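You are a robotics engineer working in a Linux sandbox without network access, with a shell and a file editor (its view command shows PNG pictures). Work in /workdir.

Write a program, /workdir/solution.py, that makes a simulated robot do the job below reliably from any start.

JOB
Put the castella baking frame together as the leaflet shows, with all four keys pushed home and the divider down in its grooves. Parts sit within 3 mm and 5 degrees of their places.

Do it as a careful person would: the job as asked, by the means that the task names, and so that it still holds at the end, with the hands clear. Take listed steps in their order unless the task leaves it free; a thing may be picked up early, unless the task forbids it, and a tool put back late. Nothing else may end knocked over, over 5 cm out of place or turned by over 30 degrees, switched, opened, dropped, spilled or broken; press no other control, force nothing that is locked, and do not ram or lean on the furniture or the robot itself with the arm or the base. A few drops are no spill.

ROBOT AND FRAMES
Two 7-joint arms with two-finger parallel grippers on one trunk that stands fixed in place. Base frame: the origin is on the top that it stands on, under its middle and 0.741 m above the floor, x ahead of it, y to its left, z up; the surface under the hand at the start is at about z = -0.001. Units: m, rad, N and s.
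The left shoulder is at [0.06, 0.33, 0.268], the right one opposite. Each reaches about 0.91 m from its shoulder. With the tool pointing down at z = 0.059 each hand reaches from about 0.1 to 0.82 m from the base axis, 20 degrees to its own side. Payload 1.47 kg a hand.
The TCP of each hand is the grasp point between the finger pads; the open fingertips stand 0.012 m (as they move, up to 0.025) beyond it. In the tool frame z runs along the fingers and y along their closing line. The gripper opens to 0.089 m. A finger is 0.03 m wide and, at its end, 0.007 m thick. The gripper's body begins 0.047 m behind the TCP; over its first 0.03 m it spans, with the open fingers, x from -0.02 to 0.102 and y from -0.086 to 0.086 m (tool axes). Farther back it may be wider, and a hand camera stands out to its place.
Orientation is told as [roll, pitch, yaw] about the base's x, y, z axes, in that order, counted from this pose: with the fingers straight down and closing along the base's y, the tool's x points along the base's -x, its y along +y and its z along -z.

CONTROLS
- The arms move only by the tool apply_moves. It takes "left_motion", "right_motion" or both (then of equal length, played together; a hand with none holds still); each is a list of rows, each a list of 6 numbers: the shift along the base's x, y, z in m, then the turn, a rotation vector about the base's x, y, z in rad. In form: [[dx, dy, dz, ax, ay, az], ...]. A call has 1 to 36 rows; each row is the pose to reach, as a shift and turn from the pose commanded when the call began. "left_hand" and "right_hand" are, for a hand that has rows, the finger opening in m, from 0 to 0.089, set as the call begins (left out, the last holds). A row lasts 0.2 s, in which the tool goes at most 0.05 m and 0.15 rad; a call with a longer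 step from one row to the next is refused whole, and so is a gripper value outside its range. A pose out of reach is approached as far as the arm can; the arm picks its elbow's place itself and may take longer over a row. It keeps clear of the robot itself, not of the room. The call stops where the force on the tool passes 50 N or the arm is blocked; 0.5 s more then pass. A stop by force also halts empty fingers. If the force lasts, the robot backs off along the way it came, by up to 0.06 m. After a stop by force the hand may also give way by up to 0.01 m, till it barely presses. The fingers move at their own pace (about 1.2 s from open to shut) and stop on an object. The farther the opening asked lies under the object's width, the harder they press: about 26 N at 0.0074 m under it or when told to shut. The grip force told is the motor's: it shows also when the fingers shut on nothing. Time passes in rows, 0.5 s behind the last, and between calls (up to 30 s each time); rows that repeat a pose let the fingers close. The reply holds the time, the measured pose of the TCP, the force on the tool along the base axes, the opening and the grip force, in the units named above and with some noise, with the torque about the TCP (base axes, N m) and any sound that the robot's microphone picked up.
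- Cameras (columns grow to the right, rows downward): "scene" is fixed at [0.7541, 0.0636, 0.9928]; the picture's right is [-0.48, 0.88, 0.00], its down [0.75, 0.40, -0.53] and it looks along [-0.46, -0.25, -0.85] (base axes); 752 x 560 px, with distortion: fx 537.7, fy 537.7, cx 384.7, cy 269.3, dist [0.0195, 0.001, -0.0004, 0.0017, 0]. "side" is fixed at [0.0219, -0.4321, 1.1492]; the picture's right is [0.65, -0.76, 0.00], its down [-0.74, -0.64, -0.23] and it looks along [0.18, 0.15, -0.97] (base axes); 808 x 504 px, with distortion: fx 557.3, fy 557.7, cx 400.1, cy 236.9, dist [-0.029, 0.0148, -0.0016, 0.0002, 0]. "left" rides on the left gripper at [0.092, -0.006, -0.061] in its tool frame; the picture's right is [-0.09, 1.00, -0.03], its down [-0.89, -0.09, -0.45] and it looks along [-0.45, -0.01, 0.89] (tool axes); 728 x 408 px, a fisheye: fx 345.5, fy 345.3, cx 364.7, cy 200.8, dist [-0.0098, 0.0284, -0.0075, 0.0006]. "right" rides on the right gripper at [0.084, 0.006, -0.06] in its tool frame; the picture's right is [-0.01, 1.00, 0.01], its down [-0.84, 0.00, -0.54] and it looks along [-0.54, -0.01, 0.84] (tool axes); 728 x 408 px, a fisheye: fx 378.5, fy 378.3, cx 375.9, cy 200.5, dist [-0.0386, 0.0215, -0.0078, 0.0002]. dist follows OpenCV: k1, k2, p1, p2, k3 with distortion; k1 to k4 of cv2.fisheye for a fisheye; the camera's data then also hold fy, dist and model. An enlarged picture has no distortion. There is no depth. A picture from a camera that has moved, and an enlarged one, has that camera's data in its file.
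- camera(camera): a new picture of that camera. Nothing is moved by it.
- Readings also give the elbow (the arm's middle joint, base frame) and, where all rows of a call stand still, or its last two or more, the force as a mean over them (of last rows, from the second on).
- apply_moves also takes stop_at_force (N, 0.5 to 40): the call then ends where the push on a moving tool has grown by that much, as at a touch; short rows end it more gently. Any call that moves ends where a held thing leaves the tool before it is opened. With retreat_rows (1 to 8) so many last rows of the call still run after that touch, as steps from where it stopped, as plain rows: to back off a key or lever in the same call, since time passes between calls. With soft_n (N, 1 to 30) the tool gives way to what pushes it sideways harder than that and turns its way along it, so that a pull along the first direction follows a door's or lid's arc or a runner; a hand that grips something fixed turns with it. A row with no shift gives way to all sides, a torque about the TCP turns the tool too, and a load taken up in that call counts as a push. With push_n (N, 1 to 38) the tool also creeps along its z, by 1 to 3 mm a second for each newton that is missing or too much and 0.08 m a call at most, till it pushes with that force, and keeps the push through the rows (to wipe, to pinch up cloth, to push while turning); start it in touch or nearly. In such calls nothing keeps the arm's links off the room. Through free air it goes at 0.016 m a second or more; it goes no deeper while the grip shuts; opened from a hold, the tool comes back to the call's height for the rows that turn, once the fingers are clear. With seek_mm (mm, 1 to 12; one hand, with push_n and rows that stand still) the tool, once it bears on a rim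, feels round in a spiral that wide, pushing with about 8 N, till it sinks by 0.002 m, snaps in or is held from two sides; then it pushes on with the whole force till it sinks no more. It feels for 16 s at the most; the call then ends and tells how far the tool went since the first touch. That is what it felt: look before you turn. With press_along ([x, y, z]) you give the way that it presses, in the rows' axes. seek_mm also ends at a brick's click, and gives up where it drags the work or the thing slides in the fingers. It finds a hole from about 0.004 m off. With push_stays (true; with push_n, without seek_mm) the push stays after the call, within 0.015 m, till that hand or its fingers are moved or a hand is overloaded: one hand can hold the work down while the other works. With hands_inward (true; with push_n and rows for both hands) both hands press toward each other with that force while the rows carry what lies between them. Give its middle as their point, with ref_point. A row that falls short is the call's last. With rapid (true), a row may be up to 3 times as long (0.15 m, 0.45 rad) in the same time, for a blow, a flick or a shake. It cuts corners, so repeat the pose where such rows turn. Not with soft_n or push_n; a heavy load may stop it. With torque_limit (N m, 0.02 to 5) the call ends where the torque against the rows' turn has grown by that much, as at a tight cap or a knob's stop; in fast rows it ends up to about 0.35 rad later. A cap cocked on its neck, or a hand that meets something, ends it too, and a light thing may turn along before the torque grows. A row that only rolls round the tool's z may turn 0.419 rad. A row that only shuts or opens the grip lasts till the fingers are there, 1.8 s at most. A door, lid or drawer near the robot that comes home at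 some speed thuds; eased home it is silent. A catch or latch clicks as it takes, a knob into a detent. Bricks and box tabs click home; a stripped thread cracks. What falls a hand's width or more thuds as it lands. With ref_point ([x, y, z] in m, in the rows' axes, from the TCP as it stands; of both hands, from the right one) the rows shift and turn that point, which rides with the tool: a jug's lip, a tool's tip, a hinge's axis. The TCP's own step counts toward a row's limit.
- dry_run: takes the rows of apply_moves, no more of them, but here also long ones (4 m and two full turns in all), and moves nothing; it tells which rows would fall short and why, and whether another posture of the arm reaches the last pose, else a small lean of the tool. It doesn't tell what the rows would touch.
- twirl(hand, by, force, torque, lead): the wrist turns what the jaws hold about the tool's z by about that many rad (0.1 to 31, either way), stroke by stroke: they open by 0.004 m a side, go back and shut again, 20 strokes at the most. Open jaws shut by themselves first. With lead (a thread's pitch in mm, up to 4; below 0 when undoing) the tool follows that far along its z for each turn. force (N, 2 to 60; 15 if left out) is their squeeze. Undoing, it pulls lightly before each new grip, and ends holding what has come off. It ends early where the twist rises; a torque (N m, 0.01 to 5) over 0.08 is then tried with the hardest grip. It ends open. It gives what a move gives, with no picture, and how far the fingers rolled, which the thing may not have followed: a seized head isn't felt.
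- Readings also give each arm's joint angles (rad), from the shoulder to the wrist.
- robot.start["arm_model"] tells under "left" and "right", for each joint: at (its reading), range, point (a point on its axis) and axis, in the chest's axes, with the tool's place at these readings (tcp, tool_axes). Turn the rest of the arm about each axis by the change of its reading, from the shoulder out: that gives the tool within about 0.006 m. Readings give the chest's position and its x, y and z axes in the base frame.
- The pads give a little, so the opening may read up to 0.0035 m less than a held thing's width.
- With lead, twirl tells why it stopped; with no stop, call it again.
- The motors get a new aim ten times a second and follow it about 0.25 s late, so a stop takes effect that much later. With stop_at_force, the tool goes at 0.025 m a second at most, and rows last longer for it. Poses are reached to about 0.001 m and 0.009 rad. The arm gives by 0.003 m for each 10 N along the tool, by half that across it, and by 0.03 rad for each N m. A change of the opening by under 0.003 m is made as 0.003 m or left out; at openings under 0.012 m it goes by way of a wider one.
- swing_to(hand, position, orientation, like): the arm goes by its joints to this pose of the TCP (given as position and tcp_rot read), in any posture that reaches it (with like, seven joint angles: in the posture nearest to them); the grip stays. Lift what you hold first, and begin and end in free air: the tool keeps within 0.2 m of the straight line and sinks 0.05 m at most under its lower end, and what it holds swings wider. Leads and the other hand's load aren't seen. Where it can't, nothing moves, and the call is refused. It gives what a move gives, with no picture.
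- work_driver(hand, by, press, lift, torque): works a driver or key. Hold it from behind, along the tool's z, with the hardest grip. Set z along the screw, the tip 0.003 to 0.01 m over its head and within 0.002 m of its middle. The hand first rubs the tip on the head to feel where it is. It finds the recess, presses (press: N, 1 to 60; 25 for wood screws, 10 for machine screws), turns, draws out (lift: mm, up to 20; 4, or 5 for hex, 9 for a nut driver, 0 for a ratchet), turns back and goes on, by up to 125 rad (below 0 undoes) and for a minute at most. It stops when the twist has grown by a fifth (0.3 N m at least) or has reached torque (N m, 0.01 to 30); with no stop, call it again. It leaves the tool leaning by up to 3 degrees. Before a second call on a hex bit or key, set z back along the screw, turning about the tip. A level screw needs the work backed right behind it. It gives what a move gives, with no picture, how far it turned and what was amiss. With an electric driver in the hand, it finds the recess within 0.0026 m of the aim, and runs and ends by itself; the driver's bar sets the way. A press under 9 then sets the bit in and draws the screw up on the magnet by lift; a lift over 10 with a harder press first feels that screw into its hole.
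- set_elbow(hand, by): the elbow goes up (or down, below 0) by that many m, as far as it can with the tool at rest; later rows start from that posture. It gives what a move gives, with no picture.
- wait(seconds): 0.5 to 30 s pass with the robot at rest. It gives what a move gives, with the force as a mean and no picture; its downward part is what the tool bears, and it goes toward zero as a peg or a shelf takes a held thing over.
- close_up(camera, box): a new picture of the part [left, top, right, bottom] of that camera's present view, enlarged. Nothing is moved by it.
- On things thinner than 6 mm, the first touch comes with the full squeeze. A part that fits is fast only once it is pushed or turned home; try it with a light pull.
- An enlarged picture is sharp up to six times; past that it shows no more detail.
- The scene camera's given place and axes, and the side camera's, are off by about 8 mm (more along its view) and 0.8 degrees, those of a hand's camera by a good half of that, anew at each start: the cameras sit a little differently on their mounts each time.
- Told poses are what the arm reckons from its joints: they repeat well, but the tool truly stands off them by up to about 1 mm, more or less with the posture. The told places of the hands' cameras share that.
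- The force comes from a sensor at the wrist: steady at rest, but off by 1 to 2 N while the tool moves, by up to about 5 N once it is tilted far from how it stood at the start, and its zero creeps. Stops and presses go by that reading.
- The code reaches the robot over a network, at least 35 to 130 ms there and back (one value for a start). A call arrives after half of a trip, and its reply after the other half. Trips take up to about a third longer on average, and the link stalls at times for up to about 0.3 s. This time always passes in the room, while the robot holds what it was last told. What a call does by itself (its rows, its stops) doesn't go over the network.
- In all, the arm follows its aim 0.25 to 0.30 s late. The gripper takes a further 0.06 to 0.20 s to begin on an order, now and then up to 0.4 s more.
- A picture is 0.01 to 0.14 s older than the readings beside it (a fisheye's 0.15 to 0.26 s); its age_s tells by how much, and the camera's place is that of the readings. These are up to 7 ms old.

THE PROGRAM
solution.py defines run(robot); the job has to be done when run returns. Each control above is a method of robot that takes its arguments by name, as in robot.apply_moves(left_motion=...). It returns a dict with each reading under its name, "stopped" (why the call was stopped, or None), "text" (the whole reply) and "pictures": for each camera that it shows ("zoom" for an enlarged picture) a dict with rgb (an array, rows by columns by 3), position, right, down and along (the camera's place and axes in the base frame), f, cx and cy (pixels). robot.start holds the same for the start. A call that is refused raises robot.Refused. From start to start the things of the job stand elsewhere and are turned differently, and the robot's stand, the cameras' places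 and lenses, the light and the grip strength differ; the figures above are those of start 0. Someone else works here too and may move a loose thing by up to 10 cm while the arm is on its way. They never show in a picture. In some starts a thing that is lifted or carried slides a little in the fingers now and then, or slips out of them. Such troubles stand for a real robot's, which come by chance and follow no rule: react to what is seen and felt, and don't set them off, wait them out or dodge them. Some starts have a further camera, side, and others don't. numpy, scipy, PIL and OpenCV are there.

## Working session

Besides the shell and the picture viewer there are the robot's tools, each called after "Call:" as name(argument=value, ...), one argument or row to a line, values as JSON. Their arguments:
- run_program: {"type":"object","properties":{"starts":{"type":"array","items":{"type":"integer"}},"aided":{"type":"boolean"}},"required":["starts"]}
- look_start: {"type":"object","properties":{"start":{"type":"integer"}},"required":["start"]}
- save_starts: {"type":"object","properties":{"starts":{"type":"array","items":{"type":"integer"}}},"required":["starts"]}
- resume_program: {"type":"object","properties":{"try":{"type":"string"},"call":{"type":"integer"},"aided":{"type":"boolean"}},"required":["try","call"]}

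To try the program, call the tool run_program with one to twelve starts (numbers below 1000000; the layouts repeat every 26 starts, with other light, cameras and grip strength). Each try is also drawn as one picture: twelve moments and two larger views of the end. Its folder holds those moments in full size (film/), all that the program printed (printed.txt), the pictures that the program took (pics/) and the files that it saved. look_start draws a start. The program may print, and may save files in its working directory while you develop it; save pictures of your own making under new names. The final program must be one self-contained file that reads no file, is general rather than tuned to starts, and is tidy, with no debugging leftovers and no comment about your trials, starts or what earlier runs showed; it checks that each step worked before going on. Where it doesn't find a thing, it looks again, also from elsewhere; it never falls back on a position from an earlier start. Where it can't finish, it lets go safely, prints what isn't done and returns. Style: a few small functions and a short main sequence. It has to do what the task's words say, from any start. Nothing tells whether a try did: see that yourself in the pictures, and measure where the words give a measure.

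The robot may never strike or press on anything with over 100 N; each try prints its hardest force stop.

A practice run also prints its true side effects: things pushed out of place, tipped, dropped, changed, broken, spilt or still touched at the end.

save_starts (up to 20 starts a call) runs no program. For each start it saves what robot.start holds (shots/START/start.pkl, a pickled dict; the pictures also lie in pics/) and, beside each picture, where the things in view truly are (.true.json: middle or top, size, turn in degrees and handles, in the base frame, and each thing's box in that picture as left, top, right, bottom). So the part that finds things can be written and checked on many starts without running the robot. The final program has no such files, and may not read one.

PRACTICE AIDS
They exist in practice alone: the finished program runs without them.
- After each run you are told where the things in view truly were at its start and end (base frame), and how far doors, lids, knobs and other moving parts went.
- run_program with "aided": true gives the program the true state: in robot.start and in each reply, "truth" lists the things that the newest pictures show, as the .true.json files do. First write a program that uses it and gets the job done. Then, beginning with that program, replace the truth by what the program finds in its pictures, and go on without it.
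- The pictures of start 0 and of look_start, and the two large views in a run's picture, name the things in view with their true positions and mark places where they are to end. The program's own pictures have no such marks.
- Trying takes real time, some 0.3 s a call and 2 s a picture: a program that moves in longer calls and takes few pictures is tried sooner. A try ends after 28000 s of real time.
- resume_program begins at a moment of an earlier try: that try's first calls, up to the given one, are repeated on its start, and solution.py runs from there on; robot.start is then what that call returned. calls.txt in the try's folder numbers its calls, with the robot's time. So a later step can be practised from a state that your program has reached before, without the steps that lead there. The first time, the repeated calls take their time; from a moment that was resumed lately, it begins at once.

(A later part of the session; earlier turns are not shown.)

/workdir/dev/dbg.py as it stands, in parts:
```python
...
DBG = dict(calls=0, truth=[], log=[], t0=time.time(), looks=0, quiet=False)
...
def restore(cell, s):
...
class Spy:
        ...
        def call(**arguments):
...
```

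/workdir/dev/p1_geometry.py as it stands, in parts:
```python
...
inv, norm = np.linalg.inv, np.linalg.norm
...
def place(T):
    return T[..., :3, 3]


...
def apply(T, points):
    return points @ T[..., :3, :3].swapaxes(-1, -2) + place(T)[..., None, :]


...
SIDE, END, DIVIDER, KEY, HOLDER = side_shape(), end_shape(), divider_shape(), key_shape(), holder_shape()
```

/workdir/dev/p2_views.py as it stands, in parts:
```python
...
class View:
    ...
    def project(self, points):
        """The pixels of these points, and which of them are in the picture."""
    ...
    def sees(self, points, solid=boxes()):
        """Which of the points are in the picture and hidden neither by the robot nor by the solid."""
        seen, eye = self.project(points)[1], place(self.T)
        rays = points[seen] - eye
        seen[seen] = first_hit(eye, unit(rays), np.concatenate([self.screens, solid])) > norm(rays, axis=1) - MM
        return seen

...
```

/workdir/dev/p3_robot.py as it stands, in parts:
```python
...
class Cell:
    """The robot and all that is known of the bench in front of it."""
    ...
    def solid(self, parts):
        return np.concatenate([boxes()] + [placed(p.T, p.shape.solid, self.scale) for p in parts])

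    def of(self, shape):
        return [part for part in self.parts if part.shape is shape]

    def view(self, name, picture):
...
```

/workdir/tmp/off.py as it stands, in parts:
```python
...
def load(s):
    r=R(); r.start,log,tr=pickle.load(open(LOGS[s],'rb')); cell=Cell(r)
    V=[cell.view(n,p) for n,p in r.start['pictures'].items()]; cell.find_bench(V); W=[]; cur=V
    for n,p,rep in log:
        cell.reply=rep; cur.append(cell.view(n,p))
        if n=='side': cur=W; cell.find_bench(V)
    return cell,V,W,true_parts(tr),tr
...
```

```bash
cd /workdir && cat > tmp/rp.py <<'EOF'
"""replay of logged pictures with the present code"""
import sys,pickle,time,subprocess,types,os,glob; sys.path[:0]=['tmp']
src=subprocess.run("cat dev/p[0-9]_*.py dev/dbg.py | grep -v '^from p[0-9]_'",shell=True,capture_output=True,text=True).stdout
fn=f'/tmp/sol_{os.getpid()}.py'; open(fn,'w').write(src)
S=types.ModuleType('S'); exec(compile(src,fn,'exec'),S.__dict__); globals().update({k:v for k,v in S.__dict__.items() if not k.startswith('__')})
class R: pass
class Log:
    def __init__(s,run):
        s.r=R(); s.r.start,s.log=pickle.load(open(glob.glob(f'runs/{run}/log.pkl')[0],'rb')); s.cell=Cell(s.r)
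    def at(s,k):
        """state as it was when picture k (from 1) was taken"""
        DBG['calls'],pics,DBG['truth'],st=s.log[k-1]; restore(s.cell,pickle.loads(pickle.dumps(st))); (n,p),=pics.items()
        s.r.camera=s.r.close_up=lambda **k:dict(pictures=pics)
        s.hand=next((h for h in s.cell.hands if h.name==n),None)
        return s.cell.view(n,p)
def show(cell,v,k=2,parts=None,crop=True,pad=15,dots=True):
    im=cv2.resize(v.lens['rgb'][...,::-1].copy(),None,fx=k,fy=k,interpolation=cv2.INTER_CUBIC); S=cell.solid(cell.parts); Q=[]
    for p in parts or cell.parts:
        P=apply(p.T,p.shape.points*cell.scale); q=(v.project(P[v.sees(P,S)])[0]+.5)*k-.5; Q+=list(q)
        for x in q if dots else (): cv2.circle(im,tuple((x*16).round().astype(int)),16,(255,255,0),-1,cv2.LINE_AA,4)
    if crop and len(Q):
        a=(np.min(Q,0)-pad*k).clip(0).astype(int); b=(np.max(Q,0)+pad*k).astype(int); im=im[a[1]:b[1],a[0]:b[0]]
    return im
def sheet(ims,n=3,W=500,H=400,out='tmp/a.jpg'):
    c=np.zeros((H*((len(ims)+n-1)//n),W*n,3),np.uint8)
    for i,im in enumerate(ims):
        f=min(W/im.shape[1],H/im.shape[0]); im=cv2.resize(im,(int(im.shape[1]*f),int(im.shape[0]*f)),interpolation=cv2.INTER_AREA if f<1 else cv2.INTER_CUBIC)
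        c[i//n*H:i//n*H+im.shape[0],i%n*W:i%n*W+im.shape[1]]=im
    cv2.imwrite(out,c)
EOF
cat > /tmp/v.py <<'EOF'
import sys; sys.path[:0]=['tmp']
from rp import *
ims=[]
for run,calls in (('015_start0',(231,236,244,250)),('015_start5',(329,333,336,342))):
    L=Log(run)
    for k,e in enumerate(L.log):
        if e[0] in calls:
            v=L.at(k+1); c=L.cell; key=L.hand.load or min(c.of(KEY),key=lambda p:norm(place(p.T)-place(L.hand.T)))
            ims.append(show(c,v,4,[key],pad=25))
sheet(ims,4,400,500)
EOF
python /tmp/v.py
```

```text
(no output)
```

View /workdir/tmp/a.jpg

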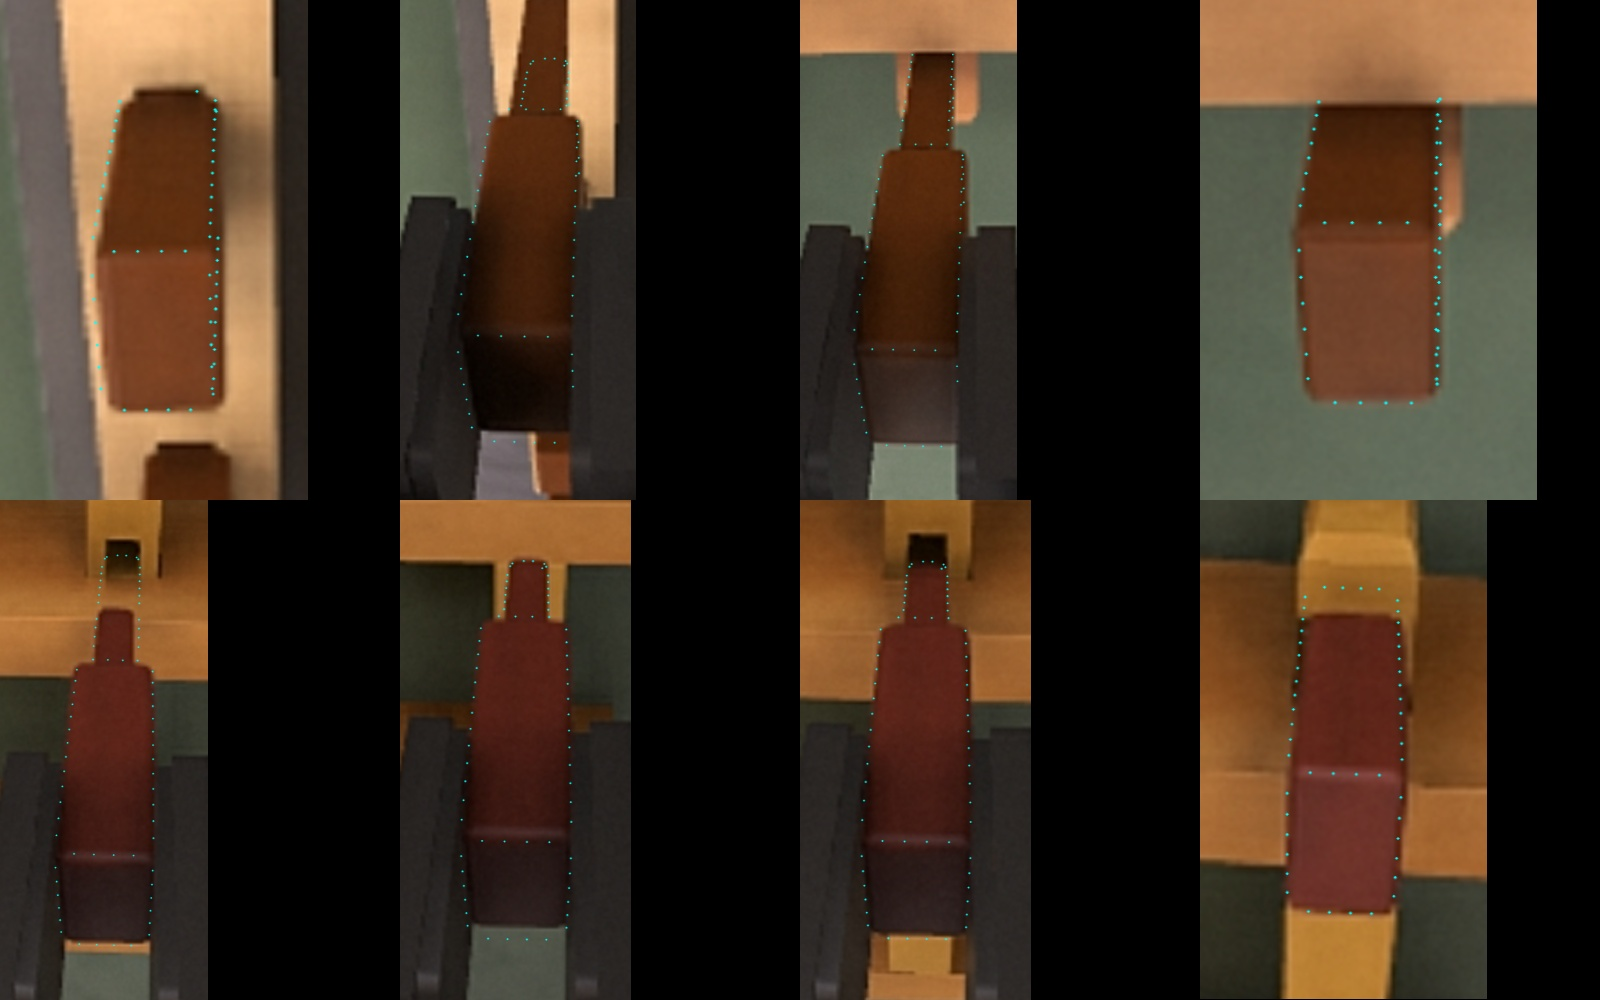

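```bash
cd /workdir && grep -v 'relocate [ls]\|found\|site' runs/015_start5/notes.txt | awk -F'[# ]' '($2>=286 && $2<=297) || /tips|lift l|joint/' | sed 's/the force on the tool changed.*//' | cut -c1-170; grep -B4 -A12 -m1 SETBACK runs/015_start0/notes.txt | cut -c1-250; sed -n '72,78p' runs/015_start0/calls.txt | cut -c1-200; grep -A12 'lift long' runs/015_start5/notes.txt | tail -13 | cut -c1-170
```

```text
#48 lift long side left 1.86 0.0278 [0.   0.   0.03] [ 0.  0. -1.]
#78 joint left 6.94 [0.02 0.   0.03] [ 0.  0. -1.] [0.01 0.   0.03] [-0.3   0.   -0.96]
#119 joint right 7.01 [0.03 0.   0.03] [-0.3   0.   -0.96] [0.   0.   0.03] [ 0.  0. -1.]
#153 lift long side left 4.9 0.0636 [0.03 0.01 0.03] [-0.3  -0.3  -0.91]
#171 joint left 5.49 [0.04 0.   0.03] [ 0.  0. -1.] [0.01 0.   0.03] [-0.3   0.   -0.96]
#173 tips [-0.05 -1.71] [45.5  46.05]
#286     relocate key [0.64 0.64 0.41 0.44]
#286 look left pic 59 view [ 0.    0.    0.01 -0.   -0.    0.  ]
#286      key moved [-3.   0.7 -0.1  9.   8.5 53. ] sup 0.77/57 err [11.2  1.2 11.3 -2.5  0. ]
#289 grip key 0.0132 0.0121 [0.  0.1 0.3]
#291     relocate key [0.59 0.71 0.91 0.75]
#291 look left pic 60 view [ 0.    0.   -0.01  0.    0.   -0.  ]
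#291      key moved [  -1.6   -0.7    1.9 -628.8 -178.5 3038.1] sup 0.91/55 err [  8.9   1.3  13.8 177.5   1. ]
#294     relocate key [0.7  0.45 0.66 0.55]
#294 look left pic 61 view [ 0.    0.    0.08 -0.02  0.03 -0.  ]
#294      long side moved [-2.9 -5.4 -0.   0.   0.   4.2] sup 0.91/131 err [-0.7 -0.7  0.8 -0.3  0. ]
#294      long side moved [-0.3  0.2 -0.   0.   0.   1.7] sup 0.93/138 err [-1.2 -0.4  0.7 -0.1  0. ]
#294      short end moved [-0.7 -0.2  0.  -0.  -0.  -1.1] sup 0.85/66 err [-1.4 -0.2  0.6  0.3  0. ]
#294      short end moved [-0.3  0.1  0.  -0.  -0.  -5.1] sup 0.77/109 err [-1.1  0.2  0.5  0.3  0. ]
#294      key moved [ 0.6  0.2 -0.3 11.2 -8.4  2.4] sup 0.67/61 err [-12.3  -3.2  10.4 177.9  17. ]
#296 STOP apply_moves stopped in row 3 (left hand): 
#296 SETBACK
#297 STOP apply_moves stopped in row 2 (left hand): 
#78     relocate short end [0.47 0.84 0.61]
#78 look right pic 24 view [ 0.    0.    0.01 -0.   -0.01  0.01]
#78      short end moved [ -0.1  -2.8 -29.  -23.1  10.    5.4] sup 0.85/95 err [-0.3 -2.   1.7  0.1  1. ]
#79 STOP apply_moves stopped in row 2 (right hand): the held thing left the tool; the commanded pose is now the measured one
#79 SETBACK
Setback: a short end slipped out of the right hand.
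#105     relocate long side [0.89 0.89 0.43]
#105     relocate long side [0.9  0.9  0.52]
#105     relocate key holder [0.92 0.92 0.59]
#105     relocate short end [0.91 0.91 0.49]
#105     relocate divider [0.85 0.85 0.51]
#105     relocate key [0.89 0.89 0.67 0.51]
#105     relocate key [0.89 0.89 0.85 0.58]
#105     relocate key [0.87 0.87 0.38 0.88]
#105     relocate key [0.87 0.87 0.87 0.42]
#105 found short end [0.3  0.1  0.04] [0. 0. 1.] 0.925
#105 joint left 7.17 [-0.02  0.    0.03] [ 0.  0. -1.] [0.01 0.   0.03] [-0.3   0.   -0.96]
72 137.7 s apply_moves
73 139.2 s apply_moves
74 140.8 s apply_moves
75 142.6 s swing_to
76 145.0 s swing_to
77 146.2 s apply_moves
78 146.3 s camera
#153 lift long side left 4.9 0.0636 [0.03 0.01 0.03] [-0.3  -0.3  -0.91]
#160     relocate long side [0.94 0.94 0.56]
#160 look left pic 35 view [ 0.    0.    0.1   0.    0.01 -0.  ]
#160      long side moved [-0.8 -0.1 -0.   0.   0.   0.8] sup 0.94/150 err [-1.1 -0.2  0.5  0.4  0. ]
#163 grip long side 0.0168 0.0168 [-0.4 -0.9  1.7]
#167     relocate long side [1.   0.86 0.71]
#167 look left pic 36 view [ 0.  0.  0.  0.  0. -0.]
#167      long side moved [-0.3 -0.3 -1.3  6.7 -1.7  2.4] sup 1.00/39 err [-0.6 -0.2  1.   0.2  0. ]
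#171 joint left 5.49 [0.04 0.   0.03] [ 0.  0. -1.] [0.01 0.   0.03] [-0.3   0.   -0.96]
#173     relocate long side [0.85 0.86 0.3 ]
#173     relocate long side [0.89 0.91 0.47]
#173     relocate short end [0.91 0.91 0.52]
#173     relocate short end [0.93 0.93 0.42]
```

```bash
cd /workdir && cat > tmp/see.py <<'EOF'
"""usage: see.py run call[,call..] [shape|all] [zoom]  - logged pictures with the belief held when they were taken"""
from rp import *
ims=[]; L=Log(sys.argv[1]); calls=eval(sys.argv[2]+','); what=(sys.argv+['all'])[3]
for k,e in enumerate(L.log):
    if e[0] in calls:
        v=L.at(k+1); c=L.cell
        ims.append(show(c,v,2,[p for p in c.parts if what in p.shape.name] or None,crop=what!='all',pad=25))
sheet(ims,min(2,len(ims)),800,450)
EOF
python tmp/see.py 015_start0 308; ls runs/015_start0/film | tail -4; tail -9 runs/015_start0/calls.txt; python - <<'EOF'
import pickle
s,L=pickle.load(open('/workdir/runs/015_start0/log.pkl','rb'))
print([t for t in L[-1][2] if t['name']=='frame key'])
EOF
```

```text
08_295s.png
09_388s.png
10_481s.png
11_547s.png
307 534.6 s apply_moves
308 534.7 s camera
309 536.1 s apply_moves
310 538.6 s apply_moves
311 540.1 s apply_moves
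312 541.1 s apply_moves
313 542.5 s apply_moves
314 544.9 s swing_to
315 547.2 s swing_to
[{'name': 'frame key', 'centre': [0.283, -0.048, 0.061], 'size': [0.014, 0.022, 0.083], 'yaw': 174.0, 'tilt': 0, 'foot_top_z': [0.019, 0.102]}, {'name': 'frame key', 'centre': [0.291, -0.571, 0.059], 'size': [0.014, 0.022, 0.083], 'yaw': -91.0, 'tilt': 0, 'foot_top_z': [0.017, 0.1]}, {'name': 'frame key', 'centre': [0.35, -0.572, 0.059], 'size': [0.014, 0.022, 0.083], 'yaw': -91.0, 'tilt': 0, 'foot_top_z': [0.017, 0.1]}, {'name': 'frame key', 'centre': [0.51, 0.169, 0.017], 'size': [0.014, 0.022, 0.083], 'yaw': 130.0, 'tilt': 90, 'foot_top_z': [0.01, 0.024]}]
```

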